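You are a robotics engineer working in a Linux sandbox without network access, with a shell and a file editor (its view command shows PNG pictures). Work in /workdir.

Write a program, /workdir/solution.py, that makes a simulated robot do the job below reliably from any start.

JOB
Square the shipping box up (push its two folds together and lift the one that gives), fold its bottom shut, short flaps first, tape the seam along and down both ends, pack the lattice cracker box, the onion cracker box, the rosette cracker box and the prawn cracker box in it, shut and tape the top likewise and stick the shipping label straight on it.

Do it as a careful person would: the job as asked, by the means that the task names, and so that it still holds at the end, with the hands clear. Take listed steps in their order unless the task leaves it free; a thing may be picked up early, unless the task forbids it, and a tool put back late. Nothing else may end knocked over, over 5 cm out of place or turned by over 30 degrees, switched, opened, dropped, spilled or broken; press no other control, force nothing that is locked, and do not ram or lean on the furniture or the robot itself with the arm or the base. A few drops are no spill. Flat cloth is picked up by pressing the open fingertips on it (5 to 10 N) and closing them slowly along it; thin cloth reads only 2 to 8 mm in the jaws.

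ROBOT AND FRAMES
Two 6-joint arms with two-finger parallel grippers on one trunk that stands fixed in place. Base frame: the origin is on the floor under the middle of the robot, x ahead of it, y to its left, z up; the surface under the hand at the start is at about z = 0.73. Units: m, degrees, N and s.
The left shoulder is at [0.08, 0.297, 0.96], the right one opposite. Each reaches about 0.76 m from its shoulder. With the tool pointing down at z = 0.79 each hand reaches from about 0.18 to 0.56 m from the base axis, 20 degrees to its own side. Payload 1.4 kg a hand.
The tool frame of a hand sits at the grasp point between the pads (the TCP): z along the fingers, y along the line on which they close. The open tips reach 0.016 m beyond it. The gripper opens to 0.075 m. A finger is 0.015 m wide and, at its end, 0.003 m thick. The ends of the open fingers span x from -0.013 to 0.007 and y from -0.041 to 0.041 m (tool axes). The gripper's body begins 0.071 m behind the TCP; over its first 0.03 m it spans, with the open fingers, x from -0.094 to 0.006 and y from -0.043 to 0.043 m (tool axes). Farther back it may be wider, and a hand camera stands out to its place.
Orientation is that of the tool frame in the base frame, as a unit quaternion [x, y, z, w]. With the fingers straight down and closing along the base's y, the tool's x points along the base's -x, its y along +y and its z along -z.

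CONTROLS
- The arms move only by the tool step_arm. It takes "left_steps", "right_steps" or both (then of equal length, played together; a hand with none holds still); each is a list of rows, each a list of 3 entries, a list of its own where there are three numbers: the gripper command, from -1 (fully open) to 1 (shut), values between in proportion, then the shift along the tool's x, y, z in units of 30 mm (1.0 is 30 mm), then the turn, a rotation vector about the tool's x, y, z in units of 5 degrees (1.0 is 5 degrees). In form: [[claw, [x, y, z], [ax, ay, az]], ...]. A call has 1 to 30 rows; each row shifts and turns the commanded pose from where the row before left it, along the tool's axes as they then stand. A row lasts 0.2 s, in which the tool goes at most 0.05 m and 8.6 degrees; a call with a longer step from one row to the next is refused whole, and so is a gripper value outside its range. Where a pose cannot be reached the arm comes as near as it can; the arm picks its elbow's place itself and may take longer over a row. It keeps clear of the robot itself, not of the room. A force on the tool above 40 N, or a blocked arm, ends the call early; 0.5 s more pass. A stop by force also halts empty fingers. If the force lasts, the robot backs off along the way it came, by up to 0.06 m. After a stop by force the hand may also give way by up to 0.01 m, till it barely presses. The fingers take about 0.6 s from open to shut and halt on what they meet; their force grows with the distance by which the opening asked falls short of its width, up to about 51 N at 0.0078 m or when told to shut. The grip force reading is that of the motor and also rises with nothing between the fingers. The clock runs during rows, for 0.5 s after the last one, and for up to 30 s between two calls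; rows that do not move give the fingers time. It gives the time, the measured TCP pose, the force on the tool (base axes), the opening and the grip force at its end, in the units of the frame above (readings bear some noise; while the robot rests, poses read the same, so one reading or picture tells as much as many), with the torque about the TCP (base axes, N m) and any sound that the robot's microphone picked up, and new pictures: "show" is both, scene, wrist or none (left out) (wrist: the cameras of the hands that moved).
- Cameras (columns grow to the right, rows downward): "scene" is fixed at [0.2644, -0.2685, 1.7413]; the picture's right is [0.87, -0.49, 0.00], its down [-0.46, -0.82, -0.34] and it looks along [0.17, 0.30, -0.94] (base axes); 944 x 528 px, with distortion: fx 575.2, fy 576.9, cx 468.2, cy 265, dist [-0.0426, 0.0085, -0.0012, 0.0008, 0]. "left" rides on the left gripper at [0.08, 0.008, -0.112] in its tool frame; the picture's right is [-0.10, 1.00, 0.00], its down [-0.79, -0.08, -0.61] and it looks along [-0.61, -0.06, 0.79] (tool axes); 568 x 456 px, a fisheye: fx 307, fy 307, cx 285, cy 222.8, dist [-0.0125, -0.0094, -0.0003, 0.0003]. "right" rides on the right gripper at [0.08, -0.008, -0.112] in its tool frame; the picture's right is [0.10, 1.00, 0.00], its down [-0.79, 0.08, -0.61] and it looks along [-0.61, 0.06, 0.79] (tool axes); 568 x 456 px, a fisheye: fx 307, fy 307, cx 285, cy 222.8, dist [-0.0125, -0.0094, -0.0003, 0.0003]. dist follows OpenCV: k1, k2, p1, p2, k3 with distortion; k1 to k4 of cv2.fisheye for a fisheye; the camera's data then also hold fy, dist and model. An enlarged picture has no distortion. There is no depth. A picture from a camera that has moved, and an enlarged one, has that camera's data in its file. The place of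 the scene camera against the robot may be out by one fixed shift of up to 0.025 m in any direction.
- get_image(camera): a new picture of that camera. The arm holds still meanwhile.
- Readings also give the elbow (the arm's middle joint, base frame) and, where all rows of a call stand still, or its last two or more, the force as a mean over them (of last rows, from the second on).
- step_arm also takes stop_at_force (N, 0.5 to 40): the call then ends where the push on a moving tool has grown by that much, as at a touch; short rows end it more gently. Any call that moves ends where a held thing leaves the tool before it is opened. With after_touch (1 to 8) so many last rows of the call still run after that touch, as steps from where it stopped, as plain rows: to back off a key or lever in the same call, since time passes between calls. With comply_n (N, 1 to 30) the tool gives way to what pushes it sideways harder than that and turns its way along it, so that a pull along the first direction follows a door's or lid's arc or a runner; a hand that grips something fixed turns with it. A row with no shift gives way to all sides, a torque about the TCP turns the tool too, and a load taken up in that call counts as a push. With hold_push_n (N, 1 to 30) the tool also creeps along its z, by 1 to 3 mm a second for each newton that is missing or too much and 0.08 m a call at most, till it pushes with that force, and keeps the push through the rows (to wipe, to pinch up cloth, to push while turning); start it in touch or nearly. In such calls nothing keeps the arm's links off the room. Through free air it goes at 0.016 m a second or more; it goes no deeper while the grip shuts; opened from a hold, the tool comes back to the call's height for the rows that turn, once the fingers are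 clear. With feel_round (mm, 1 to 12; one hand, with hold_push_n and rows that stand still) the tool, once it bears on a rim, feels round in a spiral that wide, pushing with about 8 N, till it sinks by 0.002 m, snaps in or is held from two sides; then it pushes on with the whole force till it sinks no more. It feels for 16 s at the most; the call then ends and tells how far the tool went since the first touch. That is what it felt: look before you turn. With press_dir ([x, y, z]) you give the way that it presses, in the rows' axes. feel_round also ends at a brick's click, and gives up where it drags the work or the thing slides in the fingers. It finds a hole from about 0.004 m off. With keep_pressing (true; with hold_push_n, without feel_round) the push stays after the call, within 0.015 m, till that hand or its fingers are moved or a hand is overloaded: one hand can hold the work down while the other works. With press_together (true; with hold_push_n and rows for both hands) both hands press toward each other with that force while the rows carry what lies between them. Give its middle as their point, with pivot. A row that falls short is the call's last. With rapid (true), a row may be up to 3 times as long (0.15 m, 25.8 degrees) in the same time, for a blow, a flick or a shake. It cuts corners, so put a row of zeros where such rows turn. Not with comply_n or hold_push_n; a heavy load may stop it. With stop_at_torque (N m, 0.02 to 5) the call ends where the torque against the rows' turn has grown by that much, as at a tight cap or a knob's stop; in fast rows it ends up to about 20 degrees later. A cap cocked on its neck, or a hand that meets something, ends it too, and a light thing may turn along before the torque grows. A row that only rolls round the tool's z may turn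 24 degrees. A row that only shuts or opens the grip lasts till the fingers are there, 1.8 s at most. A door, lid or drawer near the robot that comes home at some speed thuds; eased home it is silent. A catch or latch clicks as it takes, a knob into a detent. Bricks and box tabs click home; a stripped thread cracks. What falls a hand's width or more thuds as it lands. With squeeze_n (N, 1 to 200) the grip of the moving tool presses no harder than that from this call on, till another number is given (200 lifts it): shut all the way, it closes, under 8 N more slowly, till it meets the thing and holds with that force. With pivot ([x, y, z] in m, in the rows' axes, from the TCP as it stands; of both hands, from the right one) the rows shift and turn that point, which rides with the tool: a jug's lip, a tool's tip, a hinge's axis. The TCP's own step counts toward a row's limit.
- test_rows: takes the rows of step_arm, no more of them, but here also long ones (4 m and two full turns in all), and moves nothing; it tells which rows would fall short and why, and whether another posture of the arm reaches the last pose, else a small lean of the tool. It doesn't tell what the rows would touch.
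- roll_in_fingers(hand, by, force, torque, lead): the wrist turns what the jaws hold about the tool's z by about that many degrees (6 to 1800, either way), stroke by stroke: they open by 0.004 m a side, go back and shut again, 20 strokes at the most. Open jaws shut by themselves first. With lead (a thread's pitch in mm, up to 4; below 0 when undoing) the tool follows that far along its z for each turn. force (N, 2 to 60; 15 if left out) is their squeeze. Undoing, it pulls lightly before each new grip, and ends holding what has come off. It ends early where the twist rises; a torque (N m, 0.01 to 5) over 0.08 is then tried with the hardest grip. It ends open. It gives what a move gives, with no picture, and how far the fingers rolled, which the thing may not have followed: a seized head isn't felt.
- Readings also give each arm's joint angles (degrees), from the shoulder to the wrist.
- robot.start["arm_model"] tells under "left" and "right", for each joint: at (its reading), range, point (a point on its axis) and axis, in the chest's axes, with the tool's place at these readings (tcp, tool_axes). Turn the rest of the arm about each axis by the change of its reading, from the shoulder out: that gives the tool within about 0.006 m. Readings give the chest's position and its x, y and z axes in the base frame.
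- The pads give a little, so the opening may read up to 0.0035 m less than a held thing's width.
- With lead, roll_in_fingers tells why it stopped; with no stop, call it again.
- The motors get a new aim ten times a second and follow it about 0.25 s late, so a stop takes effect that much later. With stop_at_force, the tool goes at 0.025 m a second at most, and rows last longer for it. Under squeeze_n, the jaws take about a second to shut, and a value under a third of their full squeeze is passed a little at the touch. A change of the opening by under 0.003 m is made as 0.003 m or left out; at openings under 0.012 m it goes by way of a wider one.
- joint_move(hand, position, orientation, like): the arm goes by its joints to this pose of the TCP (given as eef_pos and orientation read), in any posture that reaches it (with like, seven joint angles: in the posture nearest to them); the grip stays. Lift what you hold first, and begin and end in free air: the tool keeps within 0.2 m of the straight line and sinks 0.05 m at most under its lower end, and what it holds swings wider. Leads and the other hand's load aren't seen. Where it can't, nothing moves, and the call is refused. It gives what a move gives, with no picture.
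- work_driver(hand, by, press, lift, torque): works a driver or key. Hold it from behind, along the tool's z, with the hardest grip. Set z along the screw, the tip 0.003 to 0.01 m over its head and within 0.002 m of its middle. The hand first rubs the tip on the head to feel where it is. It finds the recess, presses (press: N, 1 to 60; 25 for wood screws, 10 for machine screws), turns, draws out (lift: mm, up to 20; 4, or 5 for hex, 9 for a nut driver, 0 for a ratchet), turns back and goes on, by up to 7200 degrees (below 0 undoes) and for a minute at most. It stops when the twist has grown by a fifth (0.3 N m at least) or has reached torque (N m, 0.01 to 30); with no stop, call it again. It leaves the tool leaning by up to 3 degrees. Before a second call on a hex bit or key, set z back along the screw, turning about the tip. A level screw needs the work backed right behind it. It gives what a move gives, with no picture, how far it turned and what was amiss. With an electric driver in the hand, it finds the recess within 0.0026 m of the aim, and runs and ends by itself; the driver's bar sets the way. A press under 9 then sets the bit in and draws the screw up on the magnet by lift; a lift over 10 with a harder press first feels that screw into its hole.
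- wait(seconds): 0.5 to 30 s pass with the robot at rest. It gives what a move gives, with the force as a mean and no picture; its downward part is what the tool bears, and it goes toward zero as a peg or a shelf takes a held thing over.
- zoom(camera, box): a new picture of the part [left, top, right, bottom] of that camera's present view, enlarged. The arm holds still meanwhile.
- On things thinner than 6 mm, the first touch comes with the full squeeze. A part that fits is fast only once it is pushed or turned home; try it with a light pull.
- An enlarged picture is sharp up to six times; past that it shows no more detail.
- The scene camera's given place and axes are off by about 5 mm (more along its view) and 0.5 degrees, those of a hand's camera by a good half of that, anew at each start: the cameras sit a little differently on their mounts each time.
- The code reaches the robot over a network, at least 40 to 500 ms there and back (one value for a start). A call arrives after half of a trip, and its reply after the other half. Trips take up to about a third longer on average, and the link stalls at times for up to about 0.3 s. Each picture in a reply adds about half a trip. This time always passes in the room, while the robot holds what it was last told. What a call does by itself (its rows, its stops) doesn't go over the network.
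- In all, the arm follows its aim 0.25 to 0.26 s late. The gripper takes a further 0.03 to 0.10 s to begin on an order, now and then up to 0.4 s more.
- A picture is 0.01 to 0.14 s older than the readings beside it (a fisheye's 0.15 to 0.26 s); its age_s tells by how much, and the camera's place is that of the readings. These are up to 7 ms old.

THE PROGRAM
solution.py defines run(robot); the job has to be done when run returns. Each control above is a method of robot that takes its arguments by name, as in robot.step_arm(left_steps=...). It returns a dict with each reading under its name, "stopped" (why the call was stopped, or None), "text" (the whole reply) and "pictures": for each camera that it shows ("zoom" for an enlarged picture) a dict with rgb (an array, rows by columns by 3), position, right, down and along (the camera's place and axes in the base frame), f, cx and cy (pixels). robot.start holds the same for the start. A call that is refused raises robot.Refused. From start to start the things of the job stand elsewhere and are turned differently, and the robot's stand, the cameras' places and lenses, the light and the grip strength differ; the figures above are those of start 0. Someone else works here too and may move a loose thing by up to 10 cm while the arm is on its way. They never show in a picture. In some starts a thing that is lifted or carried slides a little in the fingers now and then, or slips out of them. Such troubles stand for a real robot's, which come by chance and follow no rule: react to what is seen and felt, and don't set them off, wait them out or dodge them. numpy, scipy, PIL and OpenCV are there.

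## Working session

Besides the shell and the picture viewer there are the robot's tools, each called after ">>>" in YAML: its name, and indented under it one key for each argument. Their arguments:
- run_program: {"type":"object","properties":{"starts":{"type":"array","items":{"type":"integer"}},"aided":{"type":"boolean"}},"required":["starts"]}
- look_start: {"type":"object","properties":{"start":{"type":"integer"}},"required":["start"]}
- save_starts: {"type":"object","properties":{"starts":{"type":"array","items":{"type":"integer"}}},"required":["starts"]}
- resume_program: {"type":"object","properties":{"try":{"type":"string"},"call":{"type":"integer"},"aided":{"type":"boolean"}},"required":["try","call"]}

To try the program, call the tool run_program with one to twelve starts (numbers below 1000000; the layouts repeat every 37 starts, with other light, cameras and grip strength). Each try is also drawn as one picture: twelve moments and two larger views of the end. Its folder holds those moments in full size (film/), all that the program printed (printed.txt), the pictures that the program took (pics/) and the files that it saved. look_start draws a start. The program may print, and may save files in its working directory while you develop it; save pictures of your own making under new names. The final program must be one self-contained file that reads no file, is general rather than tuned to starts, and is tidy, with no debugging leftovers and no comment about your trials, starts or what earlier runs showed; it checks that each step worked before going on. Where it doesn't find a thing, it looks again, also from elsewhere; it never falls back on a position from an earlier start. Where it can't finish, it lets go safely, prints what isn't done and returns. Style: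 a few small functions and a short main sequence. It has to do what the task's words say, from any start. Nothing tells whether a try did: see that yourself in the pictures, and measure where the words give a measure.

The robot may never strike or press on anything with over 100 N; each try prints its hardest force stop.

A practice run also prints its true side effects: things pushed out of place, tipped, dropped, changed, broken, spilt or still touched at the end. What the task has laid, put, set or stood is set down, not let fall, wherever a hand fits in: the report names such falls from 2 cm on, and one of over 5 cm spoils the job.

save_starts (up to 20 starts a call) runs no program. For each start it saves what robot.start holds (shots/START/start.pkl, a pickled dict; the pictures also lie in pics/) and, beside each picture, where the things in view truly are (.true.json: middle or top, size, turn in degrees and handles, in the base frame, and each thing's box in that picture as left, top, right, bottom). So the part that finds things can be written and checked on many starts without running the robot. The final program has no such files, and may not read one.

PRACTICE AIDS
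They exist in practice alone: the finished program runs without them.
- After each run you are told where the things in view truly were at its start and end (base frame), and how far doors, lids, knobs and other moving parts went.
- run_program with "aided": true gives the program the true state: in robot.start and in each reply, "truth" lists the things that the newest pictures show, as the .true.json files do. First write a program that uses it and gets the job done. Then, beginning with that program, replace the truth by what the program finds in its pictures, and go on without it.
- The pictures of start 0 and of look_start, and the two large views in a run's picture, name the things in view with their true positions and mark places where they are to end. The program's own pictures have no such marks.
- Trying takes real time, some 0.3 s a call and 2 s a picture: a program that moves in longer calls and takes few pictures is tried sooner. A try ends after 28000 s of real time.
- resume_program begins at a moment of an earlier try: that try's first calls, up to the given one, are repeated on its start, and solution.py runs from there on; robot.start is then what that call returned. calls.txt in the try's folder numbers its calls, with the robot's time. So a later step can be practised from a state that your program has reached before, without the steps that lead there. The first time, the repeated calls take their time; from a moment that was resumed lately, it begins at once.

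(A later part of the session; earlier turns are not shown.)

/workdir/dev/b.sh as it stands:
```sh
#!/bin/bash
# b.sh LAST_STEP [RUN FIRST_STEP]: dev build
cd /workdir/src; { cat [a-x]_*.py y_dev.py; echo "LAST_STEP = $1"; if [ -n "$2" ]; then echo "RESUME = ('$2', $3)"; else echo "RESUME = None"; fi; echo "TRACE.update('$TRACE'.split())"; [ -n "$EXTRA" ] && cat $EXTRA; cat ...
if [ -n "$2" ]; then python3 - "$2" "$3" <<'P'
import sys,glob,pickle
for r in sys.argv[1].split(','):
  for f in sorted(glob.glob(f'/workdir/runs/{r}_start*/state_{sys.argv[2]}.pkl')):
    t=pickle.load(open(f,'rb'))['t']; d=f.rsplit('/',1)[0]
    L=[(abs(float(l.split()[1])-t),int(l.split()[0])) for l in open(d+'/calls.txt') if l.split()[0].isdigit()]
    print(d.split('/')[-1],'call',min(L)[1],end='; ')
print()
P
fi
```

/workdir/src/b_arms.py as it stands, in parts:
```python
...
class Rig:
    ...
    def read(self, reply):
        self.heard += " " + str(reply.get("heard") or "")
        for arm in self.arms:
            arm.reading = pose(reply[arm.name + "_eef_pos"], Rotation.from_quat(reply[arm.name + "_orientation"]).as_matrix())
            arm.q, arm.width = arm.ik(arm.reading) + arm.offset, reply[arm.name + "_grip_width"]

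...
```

```bash
cd /workdir && cat src/b_arms.py
```

```text
# ---------------------------------------------------------------- the arms

LIMITS = np.array([[-148, -88, 28.8, -88, 2, -118], [148, 118, 175, 88, 178, 118]])
STIFFNESS = np.array([80, 80, 80, 10, 10, 10])
WRIST = np.array([0.044, 0, 0.1665])
FINGER = [(0.003, 0.012, 0.004), (-0.009, 0.012, 0.004), (0.002, -0.025, 0.005), (-0.045, -0.025, 0.005),
          (0, -0.055, 0.007), (-0.07, -0.052, 0.006)]
PALM = [(x, y, -0.086, 0.016) for y in (-0.028, 0.028) for x in (-0.079, -0.044, -0.009)] + [
    (-0.044, 0, -0.122, 0.036), (-0.044, 0, -0.1665, 0.04), (0.03, 0, -0.122, 0.012), (0.085, 0, -0.118, 0.022)]
GUARD = np.array([(-0.04, 0, -0.069, 0.086), (0.085, 0, -0.127, 0.035), (-0.044, 0, -0.1665, 0.052)] + [
    sphere for s in (-1, 1) for sphere in ((0, 0.036 * s, 0, 0.033), (-0.093, 0.059 * s, -0.066, 0.022))])
TRUNK = (pose((0, 0, 0.827)), np.array([0.144, 0.43, 0.025]))
STRAIGHT_EDGE, SLANTED_EDGE = 0.007, -0.013


class Arm:
    """One arm. Angles and poses are the true ones: what the motors read plus the offsets found by the camera."""

    def __init__(self, name, side):
        self.name, self.side = name, side
        self.axis = np.array([0.06, 0.3 * side, 0.96])
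        self.offset, self.seat, self.lag, self.miss = np.zeros((4, 6))
        self.jaws = self.width = OPEN
        self.q = self.reading = self.aim = self.sent = self.camera = self.grip = self.adrift = None
        self.folded = np.array([5 if side > 0 else -65, -35, 110, 65, 90, 0.])
        self.carry(None)

    def carry(self, spheres, weight=0., centre=(0, 0, 0), tip=(0, 0, 0.016), name=None):
        """Notes what the hand holds, and the point at which it pushes on things."""
        self.holds = name
        self.held = np.zeros((0, 4)) if spheres is None else np.array(spheres)
        self.weight, self.centre, self.tip = weight, np.array(centre), np.array(tip)

    @property
    def pose(self):
        return self.fk(self.q)

    @property
    def mount(self):
        return self.camera @ nudged(pose(), self.seat)

    def links(self, q):
        """The joints' places, their axes and the tool pose."""
        s, R, p, places, axes = self.side, EYE, self.axis, [], []
        chain = ((2, -s, (0.02, 0, 0)), (1, 1, (0, 0, 0.264)), (1, 1, (-0.06, 0, 0.245)),
                 (1, 1, (0, 0, 0.074)), (0, -s, (0, 0, 0)), (2, -s, WRIST))
        for i, (axis, sign, step) in enumerate(chain):
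            R = R @ spin(axis, sign * (q[..., i] - 90 * (i == 4)))
            places.append(p + 0 * R[..., 0])
            axes.append(sign * R[..., axis])
            p = p + R @ step
        return np.stack(places, -2), np.stack(axes, -2), pose(p, R)

    def fk(self, q):
        return self.links(q)[2]

    def ik(self, T, least=0.):
        """Joint angles for a pose. Out of reach, the elbow keeps its least bend or, with none, runs on below its limit."""
        R, angle = T[..., :3, :3], lambda y, x: np.degrees(np.arctan2(y, x))
        wrist = T[..., :3, 3] - R @ WRIST - self.axis
        swing = angle(wrist[..., 1], wrist[..., 0])
        M = spin(2, -swing) @ R
        pitch = (angle(M[..., 0, 2], M[..., 2, 2]) + 45) % 360 - 45
        yaw = np.degrees(np.arcsin(np.clip(-M[..., 1, 2], -1, 1)))
        M = spin(0, -yaw) @ spin(1, -pitch) @ M
        r = length(wrist[..., :2]) - 0.02 - 0.074 * np.sin(np.radians(pitch))
        z = wrist[..., 2] - 0.074 * np.cos(np.radians(pitch))
        a, b = 0.264, np.hypot(0.06, 0.245)
        cosine = (r * r + z * z - a * a - b * b) / (2 * a * b)
        cosine = np.minimum(cosine, np.cos(np.radians(least))) if least else cosine
        bend = np.arccos(np.clip(cosine, -1, 1))
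        shoulder = angle(r, z) - angle(b * np.sin(bend), a + b * np.cos(bend))
        elbow = np.degrees(bend) + angle(0.06, 0.245)
        return np.stack([-self.side * swing, shoulder, elbow - 100 * np.maximum(cosine - 1, 0), pitch - shoulder - elbow,
                         90 - self.side * yaw, -self.side * angle(M[..., 1, 0], M[..., 0, 0])], -1)

    def margin(self, T, force=None):
        """Degrees that are left to the nearest joint limit; less for a nearly straight elbow, or if the arm is too soft for the force."""
        q = self.ik(T) if force is None else self.pushing(T, force)
        margin = np.minimum((q - self.offset - LIMITS[0]) * [1, 1, 0.6, 1, 1, 1], LIMITS[1] + self.offset - q).min(-1)
        return margin if force is None else np.minimum(margin, 400 * (0.13 - length((self.fk(q) - self.fk(self.ik(T)))[..., :3, 3])))

    def pushing(self, T, force):
        """The aim at which the soft joints bear the load and push with this force at pose T."""
        q = self.ik(T)
        places, axes, _ = self.links(q)
        moment = sum(np.cross(place(T, point)[..., None, :] - places, np.asarray(push)[..., None, :])
                     for push, point in ((force, self.tip), (self.weight * Z, self.centre)))
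        return q + np.degrees((axes * moment).sum(-1) / STIFFNESS)

    def aim_for(self, T, force):
        """The pose to ask for; one much farther from the hand would count as a blocked arm."""
        q = self.ik(T)
        give = self.pushing(T, force) + self.lag - q
        return self.fk(q + give * 0.105 / max(length(self.fk(q + give)[:3, 3] - T[:3, 3]), 0.105))

    def nearest(self, T):
        """The nearest pose within the arm's length."""
        check(self.margin(T).min() > -35, "the %s hand cannot reach far enough" % self.name)
        return self.fk(self.ik(T, 10 + self.offset[2]))

    def as_read(self, T):
        """The nearest pose within the joints' limits, as the motors count it."""
        return self.fk(np.clip(self.ik(self.nearest(T)) - self.offset, LIMITS[0] - [-1, -1, 5, -1, -1, -1], LIMITS[1] - 1))

    def leeway(self, T, places):
        """How far the hand is from where the controller stops it, near the trunk and the upper arm."""
        centres, shoulder = place(T, GUARD[:, :3]), places[..., 1:2, :]
        upper = places[..., 2:3, :] - shoulder
        along = np.clip(((centres - shoulder) * upper).sum(-1, keepdims=True) / 0.264 ** 2, 0, 1)
        return (np.minimum(block_gap(centres, 0, TRUNK), length(centres - shoulder - along * upper) - 0.027) - GUARD[:, 3]).min(-1)

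    def spheres(self, T=None, width=None, links=None):
        """Centres and radii of spheres that cover the hand, the arm and what it holds."""
        T, y = self.pose if T is None else T, (self.width if width is None else width) / 2 + 0.002
        hand = np.vstack([[(x, s * y, z, r) for s in (-1, 1) for x, z, r in FINGER], PALM])
        places, axes, _ = links or self.links(self.ik(T))
        shoulder, elbow, knuckle, wrist = (places[..., i, :] for i in (1, 2, 3, 4))
        arm = [wrist + 0.07 * self.side * axes[..., 4, :], knuckle + 0.04 * self.side * axes[..., 4, :]]
        arm += [shoulder + k * (elbow - shoulder) for k in (0.3, 0.65, 1)]
        arm += [elbow + k * (knuckle - elbow) for k in (0.25, 0.5, 0.75, 1)]
        centres = np.concatenate([place(T, hand[:, :3]), np.stack(arm, -2), place(T, self.held[:, :3])], -2)
        return centres, np.r_[hand[:, 3], [0.034] * 2, [0.045] * 3, [0.04] * 4, self.held[:, 3]]

    def clearance(self, T, blocks, width=None, other=None, floor=TABLE):
        """The least gap between the arm and the floor, the blocks, the trunk and the other arm's spheres."""
        links = self.links(self.ik(T))
        centres, radii = self.spheres(T, width, links)
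        gap = np.minimum(centres[..., 2] - radii - floor, np.where(np.arange(len(radii)) > 30, block_gap(centres, radii, TRUNK), 1))
        for block in blocks:
            gap = np.minimum(gap, block_gap(centres, radii, block))
        for centre, radius in zip(*other or ((), ())):
            gap = np.minimum(gap, length(centres - centre) - radius - radii - 0.02)
        return np.minimum(gap.min(-1), self.leeway(T, links[0]) + 0.003)

    def ease(self, frames, goal, blocks, width=0.06, floor=TABLE - 0.04, least=-10):
        """For a goal in each of the frames, the joints' margin or, if that is less, the clearance in steps of 2 mm."""
        T, force = goal_in(frames, goal)
        shape, score = T.shape[:-2], []
        T, force = T.reshape(-1, 4, 4), np.broadcast_to(force, shape + (3,)).reshape(-1, 3)
        for i in range(0, len(T), 1000):
            part = T[i:i + 1000]
            margin = self.margin(part, force[i:i + 1000] if self.weight or force.any() else None)
            near = margin > least
            margin[near] = np.minimum(margin[near], 500 * self.clearance(part[near], blocks, width, floor=floor))
            score += list(margin)
        return np.reshape(score, shape)

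    def easiest(self, within, poses, blocks, width=0.06, floor=TABLE - 0.04, cost=0.):
        """The easiest of several poses in a frame, or the first that is easy enough, and its score."""
        score = self.ease(within, poses, blocks, width, floor)
        best = (np.minimum(score, 10) - cost).argmax()
        return poses[best], score[best]

    def route(self, goal, blocks, other):
        """Poses that lead to the goal by two via points of the joints, clear of the blocks and the other arm."""
        ends = self.nearest(np.array([self.aim, goal]))
        first, last = self.ik(ends)
        width, share = max(self.width, self.jaws), np.linspace(0, 1, 13)[1:, None]
        room = self.clearance(ends, blocks, width, other) - 0.003

        def cost(vias):
            knots = np.concatenate([np.tile(first, (len(vias), 1, 1)), vias, np.tile(last, (len(vias), 1, 1))], 1)
            T = self.fk((knots[:, :-1, None] * (1 - share) + knots[:, 1:, None] * share).reshape(len(vias), -1, 6))
            P = T[..., :3, 3]
            need = np.minimum(0.035, (room + 0.3 * length(P[:, :, None] - ends[:, :3, 3])).min(-1))
            lack = np.maximum(need - self.clearance(T, blocks, width, other), 0).max(1)
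            way = length(np.diff(P, axis=1)).sum(1) + np.abs(np.diff(knots, axis=1)).max(-1).sum(1) / 400
            return 100 * lack + way, lack

        vias, spare = np.array([[first + (last - first) * k / 3 for k in (1, 2)]]), np.array([6, 6, 6, 6, 22, 6])
        costs, lack = cost(vias)
        for count, spread in enumerate((30, 30, 15, 15, 8, 40, 20, 10)):
            if lack[costs.argmin()] < (0.004 if count > 4 else 1e-6 if count == 0 else -1):
                break
            noise = RANDOM.normal(size=(60, 2, 6)) * spread * [0.6, 0.7, 0.7, 1, 1, 1] * (np.arange(60) > 0)[:, None, None]
            vias = np.clip(vias[[costs.argmin()]] + noise, LIMITS[0] + self.offset + spare, LIMITS[1] + self.offset - spare)
            costs, lack = cost(vias)
        knots = [first, *vias[costs.argmin()], last]
        return [self.fk(q) for a, b in zip(knots, knots[1:]) for q in np.linspace(a, b, max(5, int(np.abs(b - a).max() / 8)))[1:]]


def stepped(ways, speed, turn):
    """Cuts the arms' ways into equal numbers of steps; the first pose of a way is where it begins."""
    steps = {arm: [] for arm in ways}
    for i in range(max(map(len, ways.values())) - 1):
        legs = {arm: (way + way[-1:] * (i + 1))[i:i + 2] for arm, way in ways.items()}
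        changes = [difference(*leg) for leg in legs.values()]
        count = int(np.ceil(max(max(length(d[:3]) / turn, length(d[3:]) / speed, 1e-3) for d in changes)))
        for arm, leg in legs.items():
            steps[arm] += [blend(*leg, (k + 1) / count) for k in range(count)]
    return steps


class Rig:
    """Moves the two arms."""

    def __init__(self, robot):
        self.robot, self.heard, self.stops = robot, "", 0
        self.left, self.right = self.arms = Arm("left", 1), Arm("right", -1)
        self.read(robot.start)
        for arm in self.arms:
            arm.aim = arm.sent = arm.pose
            arm.camera = inverse(arm.pose) @ camera_pose(robot.start["pictures"][arm.name])

    def other(self, arm):
        return self.left if arm is self.right else self.right

    def read(self, reply):
        self.heard += " " + str(reply.get("heard") or "")
        for arm in self.arms:
            arm.reading = pose(reply[arm.name + "_eef_pos"], Rotation.from_quat(reply[arm.name + "_orientation"]).as_matrix())
            arm.q, arm.width = arm.ik(arm.reading) + arm.offset, reply[arm.name + "_grip_width"]

    def play(self, ways, speed=0.03, turn=6, hold=0, **options):
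        """Takes the arms' aims through the poses of their ways, together; a stop by force ends that."""
        aims = stepped({arm: [arm.aim] + way for arm, way in ways.items()}, speed, turn)
        ways = {arm: list(arm.as_read(np.array(way + way[-1:] * hold))) for arm, way in aims.items()}
        while any(ways.values()):
            ways = stepped({arm: [arm.sent] + way for arm, way in ways.items()}, 0.049, 8.5)
            for arm in ways:
                arm.aim = aims[arm][-1]
            stopped, done = self.send({arm: way[:30] for arm, way in ways.items()}, options), 30
            if stopped and "left the tool" not in stopped:
                self.stops += 1
                check(self.stops < 16, "the arms keep running into things")
                break
            if stopped:
                done = 1 + np.argmin(sum(length(np.array(way[:30])[:, :3, 3] - arm.sent[:3, 3]) for arm, way in ways.items()))
            ways = {arm: way[done:] for arm, way in ways.items()}
        for arm in self.arms:
            if arm not in aims and arm.adrift and apart(arm.sent, arm.as_read(arm.aim)) > 0.02:
                self.play({arm: [arm.aim]})

    def send(self, ways, options):
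        """One call of step_arm; returns why it was stopped, if it was. A stop sets both arms' commands to where they are."""
        steps = {}
        for arm, way in ways.items():
            D = inverse(np.array([arm.sent] + way[:-1])) @ way
            turns = Rotation.from_matrix(D[:, :3, :3]).as_rotvec(degrees=True)
            steps[arm.name + "_steps"] = [[1 - 2 * arm.jaws / OPEN, list(d / 0.03), list(w / 5)] for d, w in zip(D[:, :3, 3], turns)]
        try:
            reply = self.robot.step_arm(**steps, **options)
        except self.robot.Refused as refusal:
            raise Trouble("a move was refused: %s" % refusal)
        self.read(reply)
        for arm in self.arms:
            arm.sent = ways.get(arm, [arm.sent])[-1]
            if reply["stopped"] or arm.name + " hand out of reach" in reply["text"]:
                arm.sent, arm.adrift, arm.lag = arm.reading, True, np.zeros(6)
                arm.aim = arm.pose if arm in ways else arm.aim
        return reply["stopped"]

    def go(self, goals, within=pose(), learn=0., slack=0.04, touching=(), **options):
        """Moves through one goal or a list of goals for each arm, and returns the larger miss.

        With learn, that share of the last miss is added to the aim, up to slack, to make up for the joints'
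        friction. For an arm that is touching a surface, the miss along its push is left out of that.
        """
        ways, last = {}, {}
        for arm, way in goals.items():
            way = [goal_in(within, goal) for goal in (way if isinstance(way, list) else [way])]
            way = [(arm.nearest(T), force) for T, force in way]
            arm.lag = arm.lag + learn * arm.miss if learn else np.zeros(6)
            T, force = way[-1]
            aim = arm.fk(arm.ik(T) + arm.lag)
            if arm in touching:
                aim = shifted(aim, (place(T, arm.tip) - place(aim, arm.tip)) @ unit(force) * unit(force))
            share = slack / max(length(aim[:3, 3] - T[:3, 3]), slack)
            arm.lag = np.clip(share * (arm.ik(aim) - arm.ik(T)), -15, 15)
            ways[arm], last[arm] = [arm.aim_for(*goal) for goal in way], way[-1]
        self.play(ways, **options)
        errors = []
        for arm, (T, force) in last.items():
            error = place(T, arm.tip) - place(arm.pose, arm.tip)
            if arm in touching:
                depth = error @ unit(force) * unit(force)
                T, error = shifted(T, -depth), error - depth
            arm.miss = arm.ik(T) - arm.q
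            errors.append(length(error))
        return max(errors)

    def settle(self, goals, within=pose(), tries=2, tolerance=0.005, learn=1., speed=0.012, blocked=1., **options):
        """Goes to the goals and corrects the aim until the hands are there, unless they miss by so much that they are blocked."""
        for _ in range(tries):
            error = self.go(goals, within, learn, speed=speed, **options)
            if not tolerance < error < blocked:
                break
        return error

    def grip(self, arm, width, rows=3, **options):
        arm.jaws = width
        self.play({arm: [arm.aim]}, hold=rows, **options)

    def transit(self, arm, goal, blocks, width=None, speed=0.04):
        """Goes to a pose in free air by a way that keeps clear of things."""
        arm.jaws = arm.jaws if width is None else width
        for attempt in range(3):
            if attempt == 2 and not arm.holds:
                self.jump(arm, arm.fk(arm.folded))
            elif attempt or arm.adrift:
                self.jump(arm, arm.aim_for(arm.pose, 0 * Z))
            self.go({arm: arm.route(goal, blocks, self.other(arm).spheres())}, speed=speed, turn=speed * 180)
            if apart(arm.reading, arm.as_read(goal)) < 0.06:
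                return
        raise Trouble("the %s hand did not get to where it was sent" % arm.name)

    def jump(self, arm, T):
        """Moves an arm by its joints: out of a posture in which it is stuck, or on the spot to have its command known again."""
        sent = arm.as_read(T)
        try:
            self.read(self.robot.joint_move(hand=arm.name, position=list(sent[:3, 3]), like=list(np.insert(arm.ik(sent), 2, 0)),
                                            orientation=list(Rotation.from_matrix(sent[:3, :3]).as_quat())))
            arm.sent, arm.aim, arm.adrift = sent, T, False
        except self.robot.Refused as refusal:
            print("A move was refused:", refusal)
```

```bash
cd /workdir && cat src/d_scene.py
```

```text
# ---------------------------------------------------------------- what is where

def lengthwise(views, F):
    """Turns the flat box's frame the right way round: the dark slit between its upper flaps is nearer to the fold that stays down."""
    def shade(view, F):
        lines = grid(np.arange(-0.042, -0.017, 0.002), np.r_[-0.12:-0.06:0.01, 0.07:0.13:0.01], [0.002])
        u, v = np.clip(view.pixels(place(inverse(view.T) @ F, lines)), 0, view.size - 1).astype(int).T
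        light, seen = view.tones[v, u, 2].reshape(13, -1), (view.free[v, u] > 0.5).reshape(13, -1).all(0)
        return ((light.max(0) - light.min(0)) * seen).sum()

    return max(F, F @ HALF_TURN, key=lambda F: sum(shade(view, F) for view in views))


class Scene:
    """The cameras' calibration and the frames of the things on the table."""

    def __init__(self, rig):
        self.rig, self.at, self.home, self.tone, self.box = rig, {}, {}, {}, None
        self.form, self.aside, self.misses = dict(THINGS), {}, dict.fromkeys(THINGS, 0)
        self.eye, self.eye_spread = camera_pose(rig.robot.start["pictures"]["scene"]), (0.5, 0.012)

    def blocks(self, *but):
        """The room that the things and the two walls beside the table take; until they are known, all but the nearest room."""
        if not self.at:
            return [(pose(R=spin(2, heading)) @ pose((distance + 0.1, 0, 1)), np.array([0.1, 1.5, 1]))
                    for heading, distance in ((-45, 0.62), (0, 0.62), (45, 0.6), (90, 0.45))] + [(pose((0.5, 0, TABLE)), np.array([1, 1, 0.085]))]
        blocks = [(T @ pose(self.form[name][2]), np.array(self.form[name][3]))
                  for name, T in self.at.items() if name not in but + ("table",)]
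        walls = [((0, 0.72, 0.5), (1.5, 0.1, 1)), ((0.48, 0, 0.5), (0.1, 1.5, 1))] * ("walls" not in but)
        blocks += self.box.blocks() if self.box and "box" not in but else []
        return blocks + [(self.at["table"] @ pose(p), np.array(half)) for p, half in walls]

    def room(self, frames, outline, but=(), overhang=0.03):
        """Scores frames of a thing by how far its outline is from other things, the trunk and the table's edge."""
        P = place(frames, outline) * [1, 1, 0] + 0.75 * Z
        gap = overhang - block_gap(P, 0, (self.at["table"], TABLE_TOP))
        for block in self.blocks(*but) + [(raised(TRUNK[0], -0.07), TRUNK[1])] * ("trunk" not in but):
            gap = np.minimum(gap, block_gap(P, 0, block))
        return 500 * gap.min(-1)

    def views(self, target):
        """Pictures from the scene camera and from each hand whose camera faces the target."""
        arms = [arm for arm in self.rig.arms if unit(place(inverse(arm.pose @ arm.mount), target))[2] > 0.6]
        return [self.view(arm) for arm in [None] + arms]

    def transit(self, arm, goal, width=None, but=(), **options):
        self.rig.transit(arm, goal, self.blocks(*but), width, **options)

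    def view(self, arm=None, spread=(0.6, 0.0025)):
        """A new picture from a hand's camera or, with no arm, from the scene camera."""
        name = arm.name if arm else "scene"
        picture = self.rig.robot.get_image(camera=name)["pictures"][name]
        view = View(picture, arm.pose @ arm.mount if arm else self.eye, spread if arm else self.eye_spread, self.tone.get(name, 0.))
        for each in self.rig.arms:
            view.hide_arm(each, each is arm)
        return view

    def balance(self, name, views):
        """Takes the tone of the bare table as a camera's zero: it is the one that is common, along with that of card."""
        tones = []
        for view in views:
            uv = view.pixels(place(inverse(view.T), grid(np.arange(0.36, 0.62, 0.005), np.arange(-0.5, 0.2, 0.005), [TABLE])))
            u, v = uv[((uv > 0) & (uv < view.size)).all(1)].astype(int).T
            tones += list(view.tones[v, u][view.free[v, u] > 0.5])
        check(len(tones) > 500, "the %s camera does not show the table" % name)
        tones = RANDOM.choice(np.array(tones), 3000)
        table, card = ((np.abs(tones - tones[:300, None] - d) < (0.035, 0.035, 0.25)).all(-1).sum(1) for d in (0, CARD_TONE))
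        tones = tones[(np.abs(tones - tones[(table * card).argmax()])[:, :2] < 0.06).all(1)]
        self.tone[name] = np.median(tones[tones[:, 2] > np.percentile(tones[:, 2], 90) - 0.3], 0)
        for view in views:
            view.tones -= self.tone[name]

    def everywhere(self, name):
        """The spots on the table at which a thing may lie."""
        if name == "leaflet":
            spots = grid(np.arange(-0.05, 0.19, 0.015), np.arange(-0.3, 0.3, 0.015), range(-25, 26, 5))
        else:
            step, turn, most = dict(flat=(0.025, 10, 180), gun=(0.018, 9, 180), label=(0.014, 15, 75)).get(name, (0.014, 24, 180))
            spots = grid(np.arange(-0.38, 0.3, step), np.arange(-0.6, 0.6, step), range(-most, most, turn))
        return np.c_[place(self.at["table"], spots * [1, 1, 0])[:, :2], spots[:, 2] + heading_of(self.at["table"])]

    def candidates(self, name, form, views, spots):
        """Fits one form of a thing at the spots where it seems to be; its first faces have to show, as they tell its heading."""
        (faces, colours), z, middle, half = form[:4]
        others, fits = self.blocks(name, "walls"), []
        for spot in itertools.islice(search([view.without(others) for view in views], (faces, colours), z, spots), 9):
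            T = level(spot, z) @ pose(middle)
            seeing = [view.without([(B, size) for B, size in others if B[2, 3] < FLAT + 0.005 or
                                    length((B - view.T)[:3, 3]) < length((T - view.T)[:3, 3])]) for view in views]
            seeing.sort(key=lambda view: -len(view.shades(place(T, grid(*[(-1, 0, 1)] * 3) * half))) / (0.6 + length((T - view.T)[:3, 3])))
            fit = Fit(lambda x: moved(level(x, z), faces), colours, spot, (0.02, 0.02, 15), seeing[:5], max(0.012, max(half) / 6), 0.008)
            fits.append((fit.share * (fit.covariance[2, 2] < 2.5 ** 2 and fit.hits[:7].sum() > 7), fit.x, form))
            if len(fits) > (name in CRACKERS) and max(share for share, _, _ in fits) > (0.7 if len(fits) < 4 else 0.55):
                break
        return fits

    def find(self, name, views, spots=None):
        """Looks for a thing at the spots, or all over the table, and notes its frame if it shows well enough.

        A thing that has been touched or lost may lie on another of its faces.
        """
        fits = []
        for form in [THINGS[name]] + FALLEN.get(name, []) * (name in self.aside):
            if name in CRACKERS or all(share < 0.75 for share, _, _ in fits):
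                fits += self.candidates(name, form, views, self.everywhere(name) if spots is None else spots)
        share, spot, form = max(fits, key=lambda fit: fit[0] + 0.04 * (fit[2] is self.form[name]))
        if share < 0.5:
            return False
        self.at[name], self.form[name] = level(spot, form[1]), form
        if name == "flat":
            self.at[name] = lengthwise(views, self.at[name])
        return True

    def recheck(self, name):
        """Looks at a thing again before it is touched, and returns how far it is from where it was."""
        before, ((faces, colours), _, middle) = self.at[name], self.form[name][:3]
        views = self.views(place(before, np.array(middle)))
        near = grid(*[np.linspace(-1, 1, 5)] * 3) * [0.015, 0.015, 8] + spot_of(before)
        around = grid(*[np.arange(-0.13, 0.13, 0.013)] * 2, range(-180, 180, 12)) + spot_of(before)
        if not (self.find(name, views, near) or Fit(lambda x: moved(before, faces), colours, [], [], views, 0.005).share > 0.6
                or self.find(name, views, around)):
            aims, self.aside[name] = [arm.aim for arm in self.rig.arms], before
            self.seek(name)
            if apart(self.at[name], before) < 0.03:
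                for arm, aim in zip(self.rig.arms, aims):
                    self.transit(arm, aim)
        return apart(self.at[name], before)

    def whole(self, names):
        """A model of the named things as they stand."""
        return model(*[(moved(self.at[n], faces[None]), colour) for n in names for faces, colour in zip(*THINGS[n][0])])

    def refine(self, views):
        """Fits all known things to the views at once; the first view is the scene camera's, which is corrected too."""
        names = list(self.at)
        fit = Fit(lambda x: np.vstack([moved(level(spot, THINGS[n][1]), THINGS[n][0][0]) for n, spot in zip(names, x.reshape(-1, 3))]),
                  self.whole(names)[1], np.concatenate([spot_of(self.at[n]) for n in names]), (0.02, 0.02, 5) * len(names), views, 0)
        self.at = {n: level(spot, THINGS[n][1]) for n, spot in zip(names, fit.x.reshape(-1, 3))}
        self.eye = views[0].T = nudged(views[0].T, fit.nudges[0])

    def postures(self, arm, count, targets, liked=()):
        """Unlike poses of a hand from which its camera shows the targets, and from some of them the liked points."""
        share = RANDOM.uniform(size=(6, 6000))
        R = down(arm.side * (45 - 135 * share[0]), 65 * share[1]) @ spin(2, 220 * share[2] - 110)
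        T = pose(np.c_[0.15 + 0.4 * share[3], arm.side * (0.55 * share[4] - 0.1), 0.88 + 0.14 * share[5]], R)
        rays = unit(place(inverse(T @ arm.mount), np.array([*targets, *liked])))
        seen = (rays[..., 2] > 0.72) & (rays[..., 1] < 0.2)
        T = T[(arm.margin(T) > 10) & seen[:, :len(targets)].all(1) & (seen.all(1) | (RANDOM.uniform(size=len(T)) < 0.03))]
        T = T[arm.clearance(T, self.blocks(), OPEN, self.rig.other(arm).spheres(), 0.8) > 0.04]
        check(len(T), "the %s hand has no room to look" % arm.name)
        q, chosen = arm.ik(T), [0]
        while len(chosen) < count:
            chosen.append(length(q[:, None] - q[chosen]).min(1).argmax())
        return T[sorted(set(chosen), key=lambda i: q[i, 5])]

    def calibrate(self, shots, names, rounds):
        """Finds the joints' offsets and the cameras' seats from hand pictures of these things, which it shifts to suit."""
        faces, colours = self.whole(names)
        spread = np.r_[([2] * 5 + [3] + [0.3] * 3 + [0.003] * 3) * 2, 0.03, 0.03, 3]
        z = np.r_[np.concatenate([np.r_[arm.offset, arm.seat] for arm in self.rig.arms]), 0, 0, 0] / spread

        def predicted(z, arm, q):
            own = (z * spread)[12 * (arm.side < 0):][:12]
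            return inverse(level((z * spread)[24:], 0)) @ arm.fk(q + own[:6]) @ arm.camera @ nudged(pose(), own[6:])

        for reach, start in rounds:
            sights = []
            for arm, q, view in shots:
                view.T, view.spread = predicted(z, arm, q), np.repeat(start, 3)
                fit = Fit(lambda x: faces, colours, [], [], [view], reach, 0.02)
                weight = np.linalg.cholesky(np.linalg.inv(fit.covariance + np.diag(np.repeat((0.35, 0.0015), 3) ** 2))).T
                sights += [(arm, q, nudged(view.T, fit.nudges[0]), weight)] * bool(fit.share > 0.55)
            z = least_squares(lambda z: np.concatenate([z] + [w @ difference(predicted(z, arm, q), T) for arm, q, T, w in sights]),
                              z, loss="soft_l1", f_scale=1.5, max_nfev=10).x
        world = level((z * spread)[24:], 0)
        self.eye, self.at = world @ self.eye, {name: world @ T for name, T in self.at.items()}
        for arm, q, view in shots:
            view.T, view.spread = world @ predicted(z, arm, q), np.repeat((0.6, 0.0025), 3)
        for arm, own in zip(self.rig.arms, (z * spread)[:24].reshape(2, 12)):
            check(sum(sight[0] is arm for sight in sights) > 1, "the %s camera does not show the things" % arm.name)
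            change, arm.offset, arm.seat = own[:6] - arm.offset, own[:6], own[6:]
            arm.q, arm.aim = arm.q + change, arm.fk(arm.ik(arm.aim) + change)

    def park(self, arm):
        """Folds an arm up out of the way."""
        self.transit(arm, arm.fk(arm.folded))

    def watch(self, arm, T, width=None):
        """Takes a hand aside, to where its camera overlooks the work in frame T."""
        x, y, z, pitch = grid((0.31, 0.27, 0.35, 0.22, 0.17), (0.38, 0.33, 0.28, 0.22, 0.16), (0.98, 1.03), (42, 32, 22)).T
        poses = pose(np.c_[x, T[1, 3] + y * arm.side, z], down(-arm.side * np.degrees(np.arctan2(y, T[0, 3] - x)), pitch))
        cost = 150 * np.maximum(0.34 - np.hypot(y, T[0, 3] - x), 0) + (42 - pitch) / 10
        self.transit(arm, arm.easiest(pose(), poses, self.blocks(), cost=cost)[0], width)

    def look_around(self):
        """Pictures from each hand in unlike postures, and one from the scene camera with the arms pieced out."""
        shots, overviews = [], []
        for arm in self.rig.arms:
            self.park(arm)
        for arm, far in zip(self.rig.arms, ((0.5, 0.2, TABLE), (0.3, -0.45, TABLE))):
            for i, T in enumerate(self.postures(arm, 7, [(0.43, -0.16, TABLE)], [far])):
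                self.transit(arm, T)
                self.rig.grip(arm, OPEN, 1)
                shots.append((arm, arm.q, self.view(arm)))
                overviews += [self.view()] if i % 2 == 0 else []
            self.balance(arm.name, [view for owner, _, view in shots if owner is arm])
            self.park(arm)
        overview = self.view()
        for view in overviews:
            overview.tones = np.where(overview.free[..., None] > 0, overview.tones, view.tones)
            overview.free = np.maximum(overview.free, view.free)
        self.balance("scene", [overview])
        return shots, overview

    def survey(self):
        """Finds everything, and calibrates the arms and cameras on the way."""
        self.at, self.tone = {}, {}
        shots, overview = self.look_around()
        views = [overview] + [view for _, _, view in shots]
        spots = grid(np.arange(0.2, 0.7, 0.025), np.arange(-0.5, 0.2, 0.025), range(-180, 0, 10))
        self.at["flat"] = level(next(search(views, *THINGS["flat"][:2], spots, 1)), THINGS["flat"][1])
        self.calibrate(shots, ["flat"], ((0.05, (3, 0.015)), (0.02, (1.5, 0.007))))
        faces, colours = self.whole(["flat"])
        overview.T = nudged(overview.T, Fit(lambda x: faces, colours, [], [], [overview], 0.04).nudges[0])
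        spots = grid(np.arange(0.3, 0.85, 0.02), np.arange(-0.55, 0.1, 0.02), range(-60, 20, 3))
        spot = next(search(views, TABLE_RIM, TABLE, spots, 1, 400))
        self.at["table"] = level(Fit(lambda x: moved(level(x, TABLE), THINGS["table"][0][0]), ["table"], spot, (0.03, 0.03, 3), views, 0, 0.03).x, TABLE)
        missing = [name for name in list(THINGS)[1:] if not self.find(name, views)]
        self.refine(views)
        self.calibrate(shots, [name for name in self.at if name not in ("table", "leaflet")], ((0.008, (1, 0.005)),))
        overview.T = self.eye
        self.refine(views)
        self.eye_spread = (0.08, 0.001)
        for name in missing:
            self.find(name, views) or self.seek(name)
        self.home = dict(self.at)

    def seek(self, name):
        """Looks for a thing again, from the scene camera and with the hands over one part of the table after another."""
        parts = [(arm, arm.side * across) for arm in self.rig.arms for across in (0.4, 0.1)]
        for arm, across in parts[2:] + parts[:2] if name == "gun" else parts:
            if len(arm.held) == 0 and arm.jaws > 0.05:
                views = []
                for T in self.postures(arm, 2, [place(self.at["table"], (-0.2, across, 0))]):
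                    self.rig.transit(arm, T, self.blocks(name))
                    views.append(self.view(arm))
                self.park(arm)
                if self.find(name, views + [self.view()]):
                    return
        raise Trouble("the %s was not found" % name)
```

```bash
cd /workdir && cat > /tmp/extra1.py <<'E'
_restore = restore
def restore(robot, data):
    s = _restore(robot, data); rig = s.rig; rig.read(robot.start)
    for a in rig.arms: a.aim, a.sent, a.adrift = a.pose, a.reading, True
    return s
E
EXTRA=/tmp/extra1.py dev/b.sh 14 148 60; sed -n 860,872p runs/148_start303/calls.txt; sed -n 1138,1146p runs/148_start307/calls.txt
```

```text
148_start303 call 867; 148_start307 call 1143; 
860 1451.0 s get_image
861 1460.5 s step_arm
862 1460.6 s get_image
863 1467.4 s step_arm
864 1469.2 s step_arm
865 1469.4 s get_image
866 1472.6 s step_arm
867 1472.7 s get_image
1138 1750.8 s get_image
1139 1751.2 s get_image
1140 1751.4 s get_image
1141 1753.4 s get_image
1142 1753.7 s get_image
1143 1754.0 s get_image
```

>>> resume_program:
  try: "148_start303"
  call: 867
  aided: true

```text
start 303: the program ran to its end; ended at 1877 s after 239 calls; force stops 0; side effects: none; picture: runs/149_start303/film.png
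truly, at the start (base frame, m): lattice cracker box middle [0.281, 0.165, 0.749], turned 89.0 degrees; shipping box inside top [0.427, -0.017, 0.813], turned -126.0 degrees; onion cracker box middle [0.279, 0.308, 0.749], turned 77.0 degrees; rosette cracker box middle [0.432, 0.175, 0.749], turned -72.0 degrees; prawn cracker box middle [0.408, 0.31, 0.749], turned -113.0 degrees; shipping label middle [0.552, 0.203, 0.805], turned -100.0 degrees; shipping box back bottom flap middle [0.296, -0.12, 0.741], turned to 0.0 degrees (shut 90.0, open 0.0); shipping box right bottom flap middle [0.282, -0.147, 0.735], turned to -0.0 degrees (shut 90.0, open 0.0); shipping box front bottom flap middle [0.389, 0.01, 0.732], turned to 0.0 degrees (shut 90.0, open 0.0); shipping box left bottom flap middle [0.41, 0.032, 0.738], turned to 0.0 degrees (shut 90.0, open 0.0); shipping box back wall middle [0.37, -0.173, 0.741], turned to 178.0 degrees (shut 90.0, open 0.0); shipping box left wall middle [0.481, -0.019, 0.738], turned to 2.0 degrees (shut 90.0, open 0.0); shipping box back top flap middle [0.444, -0.226, 0.741], turned to 0.0 degrees (shut 90.0, open 0.0); shipping box front top flap middle [0.538, -0.097, 0.732], turned to 0.0 degrees (shut 90.0, open 0.0); shipping box left top flap middle [0.552, -0.07, 0.738], turned to 0.0 degrees (shut 90.0, open 0.0); label feeder middle [0.577, 0.198, 0.767], turned -100.0 degrees
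truly, at the end (base frame, m): shipping box middle [0.473, -0.063, 0.782], turned -32.0 degrees; shipping label middle [0.449, -0.099, 0.835], turned -121.0 degrees
truly, parts that move: shipping box back bottom flap turns from 90 (shut) to 0 (open) degrees: 0 at the start, -5.2 to 90.3 on the way, 90 at the end; shipping box right bottom flap turns from 90 (shut) to 0 (open) degrees: -0 at the start, -0 to 147.4 on the way, 89.7 at the end; shipping box front bottom flap turns from 90 (shut) to 0 (open) degrees: 0 at the start, -7.5 to 90.3 on the way, 90 at the end; shipping box left bottom flap turns from 90 (shut) to 0 (open) degrees: 0 at the start, 0 to 165.8 on the way, 89.7 at the end; shipping box back wall turns from 90 (shut) to 0 (open) degrees: 178 at the start, 71.1 to 178 on the way, 88.5 at the end; shipping box left wall turns from 90 (shut) to 0 (open) degrees: 2 at the start, 2 to 108.9 on the way, 91.5 at the end; shipping box back top flap turns from 90 (shut) to 0 (open) degrees: 0 at the start, -8.5 to 90.3 on the way, 89.9 at the end; shipping box front top flap turns from 90 (shut) to 0 (open) degrees: 0 at the start, -4.3 to 90.3 on the way, 90.3 at the end
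```

```bash
cd /workdir && cut -c1-220 runs/149_start303/log.txt | head -70
```

```text
 JUMPl moved 0 0 0.9s JUMPr moved 0 0 0.9s
 #11 locate (0.471,-0.130,-41) mv7 88[87,86,53,53] 94/53/85/94/71 T88[89,89,52,53] e2,6,4/-180 l-1,-2,1 r2,-1,3 
 #14 locate (0.471,-0.131,-41) mv0 88[87,85,53,53] 94/61/60/61/85/72/59/94/77/94/71 T88[89,89,52,53] e1,6,4/-180 l-1,-2,1 r2,-0,3  gun -4,-7/1;
== 9 fold_long_flaps #20 t=1506 spot (0.440,-0.112,-28) 7
 #23 take (0.471,-0.131,-41) mv1 88[84,83,53,53] 95 T88[89,89,52,53] e2,5,4/-179 l-1,-2,3 
 #35 fold_near (0.434,-0.126,-32) mv7 88[86,82,52,57] 82 T88[89,89,56,52] e2,4,3/-180 l2,-1,2 r0,-0,1 
 #52 fold_near (0.431,-0.127,-31) mv4 88[86,83,90,41] 90/81 T88[90,90,41,90] e2,5,4/-179 l0,-1,0 r-1,2,3 
 #68 fold_long (0.432,-0.128,-31) mv1 88[90,90,90,90] 78/60 T88[90,90,89,90] e3,3,4/-179 l3,-0,2 r-1,2,1 
== 10 tape_seam #68 t=1581
 #68 take r gun 8 gun -4,-6/1; w57 True
 #78 put gun (0.350,-0.575,112) gun False; gun 2,11/0;
 #89 take r gun 8 gun 4,6/1; w22 True inhand 5 -1,0,-3 72 inhand 6 -2,1,-3 87 81,7y-59 98,33y-39 122,-62R 121,-41SR 121,-15R 136,0 133,18 97,11R 68,11R 44,11R 16,11R -19,10R -48,9R -79,8R -92,8 -98,12R -106,12 -128,-1y-5
 #143 put gun (0.457,-0.520,120) inhand 6 -2,1,-4 80 gun 4,5/1;
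 #158 tape_seam (0.431,-0.128,-32) mv1 89[90,90,94,93] 91/85 T88[90,90,90,90] e2,4,4/-180 l-1,-2,2 r1,0,2 
== 11 take_label #158 t=1736 lab -1,8/0;
 #172 label_in None 0.00 ('-27,-329,103', '-22')
== 12 stick_label #172 t=1762
 #176 stick_lab (0.432,-0.128,-32) mv1 89[90,90,94,93] 93 T88[90,90,90,90] e3,4,4/-179 l-0,-4,-0 r1,1,1  SHORT 188 l (row 1: arm would meet robot's body; short by 0.003 m and 0.0 degrees) JUMPl moved 1 0 0.8s
== 13 tidy_up #196 t=1804
 #197 take r gun 5 gun 3,7/1; w22 True
 #207 put gun (0.379,-0.471,20) inhand 0 -14,1,2 80 gun 12,5/1;
 #216 take r gun 8 gun 10,6/1; w22 True
 #225 put gun (0.379,-0.431,5) inhand 0 -19,-1,-2 88 gun 12,4/1;
== 14 check_label #235 t=1875
 #237 check_lab (0.431,-0.127,-32) mv2 89[90,90,93,93] 86 T88[90,90,90,90] e3,4,4/-180 l-0,-2,1 
 #239 label_in [-0.     0.002  0.998] 0.95 ('1,-2,-6', '1')
== 99 DONE #239
```

>>> resume_program:
  try: "148_start307"
  call: 1143
  aided: true

```text
start 307: the program ran to its end; ended at 1991 s after 133 calls; force stops 0; side effects: order gun is still touched; picture: runs/150_start307/film.png
truly, at the start (base frame, m): shipping box middle [0.427, -0.158, 0.732], turned -75.0 degrees; lattice cracker box middle [0.337, 0.126, 0.749], turned 79.0 degrees; shipping box inside top [0.384, -0.17, 0.813], turned -75.0 degrees; onion cracker box middle [0.336, 0.259, 0.749], turned 59.0 degrees; rosette cracker box middle [0.486, 0.085, 0.749], turned 176.0 degrees; prawn cracker box middle [0.449, 0.225, 0.749], turned -26.0 degrees; shipping label middle [0.606, 0.197, 0.805], turned -80.0 degrees; shipping box left bottom flap middle [0.335, -0.152, 0.738], turned to 0.0 degrees (shut 90.0, open 0.0); shipping box front bottom flap middle [0.339, -0.182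, 0.732], turned to 0.0 degrees (shut 90.0, open 0.0); shipping box left wall middle [0.419, -0.129, 0.738], turned to 2.0 degrees (shut 90.0, open 0.0); shipping box left top flap middle [0.504, -0.106, 0.738], turned to 0.0 degrees (shut 90.0, open 0.0); shipping box front top flap middle [0.515, -0.134, 0.732], turned to 0.0 degrees (shut 90.0, open 0.0); shipping box back bottom flap middle [0.381, -0.336, 0.741], turned to 0.0 degrees (shut 90.0, open 0.0); shipping box back wall middle [0.469, -0.312, 0.741], turned to 178.0 degrees (shut 90.0, open 0.0); label feeder middle [0.632, 0.202, 0.767], turned -80.0 degrees
truly, at the end (base frame, m): shipping box middle [0.415, -0.035, 0.782], turned -72.0 degrees; lattice cracker box middle [0.326, -0.128, 0.756], turned 107.0 degrees; shipping box inside top [0.337, -0.06, 0.738], turned -72.0 degrees; rosette cracker box middle [0.322, -0.125, 0.794], turned 109.0 degrees; prawn cracker box middle [0.394, -0.099, 0.794], turned -66.0 degrees; shipping label middle [0.606, 0.197, 0.805], turned -80.0 degrees; red tape gun middle [0.351, -0.584, 1.0], turned 69.0 degrees; shipping box left top flap middle [0.314, 0.008, 0.831], turned to 87.8 degrees (shut 90.0, open 0.0); shipping box left wall middle [0.302, 0.047, 0.782], turned to 90.5 degrees (shut 90.0, open 0.0); shipping box front top flap middle [0.384, -0.045, 0.858], turned to 51.9 degrees (shut 90.0, open 0.0); shipping box back top flap middle [0.289, -0.074, 0.857], turned to 53.1 degrees (shut 90.0, open 0.0); shipping box left bottom flap middle [0.314, 0.008, 0.735], turned to 89.7 degrees (shut 90.0, open 0.0); shipping box back wall middle [0.258, -0.084, 0.782], turned to 89.5 degrees (shut 90.0, open 0.0); shipping box front bottom flap middle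 [0.376, -0.048, 0.732], turned to 90.0 degrees (shut 90.0, open 0.0); shipping box right top flap middle [0.359, -0.127, 0.831], turned to 87.7 degrees (shut 90.0, open 0.0); shipping box back bottom flap middle [0.297, -0.072, 0.732], turned to 90.0 degrees (shut 90.0, open 0.0)
truly, parts that move: shipping box left bottom flap turns from 90 (shut) to 0 (open) degrees: 0 at the start, 0 to 164.4 on the way, 89.7 at the end; shipping box front bottom flap turns from 90 (shut) to 0 (open) degrees: 0 at the start, -8 to 90.3 on the way, 90 at the end; shipping box left wall turns from 90 (shut) to 0 (open) degrees: 2 at the start, 2 to 108.9 on the way, 90.5 at the end; shipping box left top flap turns from 90 (shut) to 0 (open) degrees: 0 at the start, -1.2 to 165.4 on the way, 87.8 at the end; shipping box front top flap turns from 90 (shut) to 0 (open) degrees: 0 at the start, -3.9 to 90.3 on the way, 51.9 at the end; shipping box back bottom flap turns from 90 (shut) to 0 (open) degrees: 0 at the start, -5.3 to 90.3 on the way, 90 at the end; shipping box back wall turns from 90 (shut) to 0 (open) degrees: 178 at the start, 71.1 to 178 on the way, 89.5 at the end; shipping box back top flap turns from 90 (shut) to 0 (open) degrees: 0 at the start, -8.5 to 90.3 on the way, 53.1 at the end
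```

```bash
cd /workdir; cut -c1-260 runs/150_start307/log.txt | head -70; ls runs/150_start307/pics | tr '\n' ' '
```

```text
 JUMPl moved 0 1 1.0s JUMPr moved 0 0 0.9s
 #11 locate (0.464,-0.149,-49) mv6 89[93,84,53,52] 91/54/80/91/77 T89[88,88,52,53] e7,2,4/-180 l-1,-0,2 r1,0,1 
 #14 locate (0.464,-0.149,-49) mv0 89[94,81,53,52] 90/65/64/66/81/66/66/90/79/91/74 T89[88,88,52,53] e7,2,4/-180 l-1,-0,2 r1,0,1  gun (0.799,-0.454,120);
== 9 fold_long_flaps #21 t=1792 spot (0.476,-0.148,-46) 10
 #24 take (0.465,-0.148,-48) mv2 89[95,80,52,52] 83 T89[88,88,52,53] e7,3,4/-180 l-2,-2,1 
 #37 fold_near (0.468,-0.150,-49) mv11 89[95,81,51,57] 87 T89[88,88,57,52] e7,3,4/-179 l-1,-1,2 r0,0,1 
 #53 fold_near (0.470,-0.152,-48) mv2 89[95,81,91,41] 86/70 T90[90,90,42,90] e10,3,4/-179 l-2,-2,-1 r-1,2,3 
 #68 fold_long (0.469,-0.154,-49) mv2 90[90,90,90,90] 88/61 T90[90,90,90,90] e9,1,4/-180 l1,-2,2 r-2,3,1 
== 10 tape_seam #68 t=1860 gun -20,-10/1; STOP 78 in row 5 (right hand): the held thing left the tool; the comma [r gap62/6 q1,2,7,-5,5,2 f5] SHORT 79 r (row 20: arm would meet other arm; short by 0.003 m and 0.0 degrees) [r gap184/18 q11,-8,25,3,3,7 f19] SHOR
 #105 take r gun -2 JUMPr moved 0 10 3.5s gun -22,-15/-1; w22 True
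 #118 put gun (0.350,-0.675,80)
 #120 Trouble: the right hand cannot reach far enough tape_seam take_gun clear_away
== 60 recover #120 t=1965 JUMPl moved 1 0 0.9s
 #125 put gun (0.683,-0.427,124)
 #125 Trouble: the right hand cannot reach far enough recover put put
== 160 recover #125 t=1975
 #129 put gun (0.683,-0.427,124)
 #129 Trouble: the right hand cannot reach far enough recover put put
== 260 recover #129 t=1983
 #133 put gun (0.683,-0.427,124)
 #133 Trouble: the right hand cannot reach far enough recover put put
== 99 UNDONE #133
1207_right.json 1207_right.png 1216_scene.json 1216_scene.png 1217_left.json 1217_left.png 1218_right.json 1218_right.png 1219_scene.json 1219_scene.png 1220_left.json 1220_left.png 1221_right.json 1221_right.png 1223_right.json 1223_right.png 1226_right.json 1226_right.png 1228_scene.json 1228_scene.png 1230_scene.json 1230_scene.png 1231_left.json 1231_left.png 1242_scene.json 1242_scene.png 1243_left.json 1243_left.png 1244_right.json 1244_right.png 1258_scene.json 1258_scene.png 1259_left.json 1259_left.png 1260_right.json 1260_right.png 1273_scene.json 1273_scene.png 1274_left.json 1274_left.png 1275_right.json 1275_right.png 1277_scene.json 1277_scene.png 1278_left.json 1278_left.png 1279_right.json 1279_right.png 1292_scene.json 1292_scene.png 1293_left.json 1293_left.png 1294_right.json 1294_right.png 1298_scene.json 1298_scene.png 1299_left.json 1299_left.png 1300_right.json 1300_right.png 1310_scene.json 1310_scene.png 1311_left.json 1311_left.png 1312_right.json 1312_right.png 1317_scene.json 1317_scene.png 1318_left.json 1318_left.png 1319_right.json 1319_right.png 
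```

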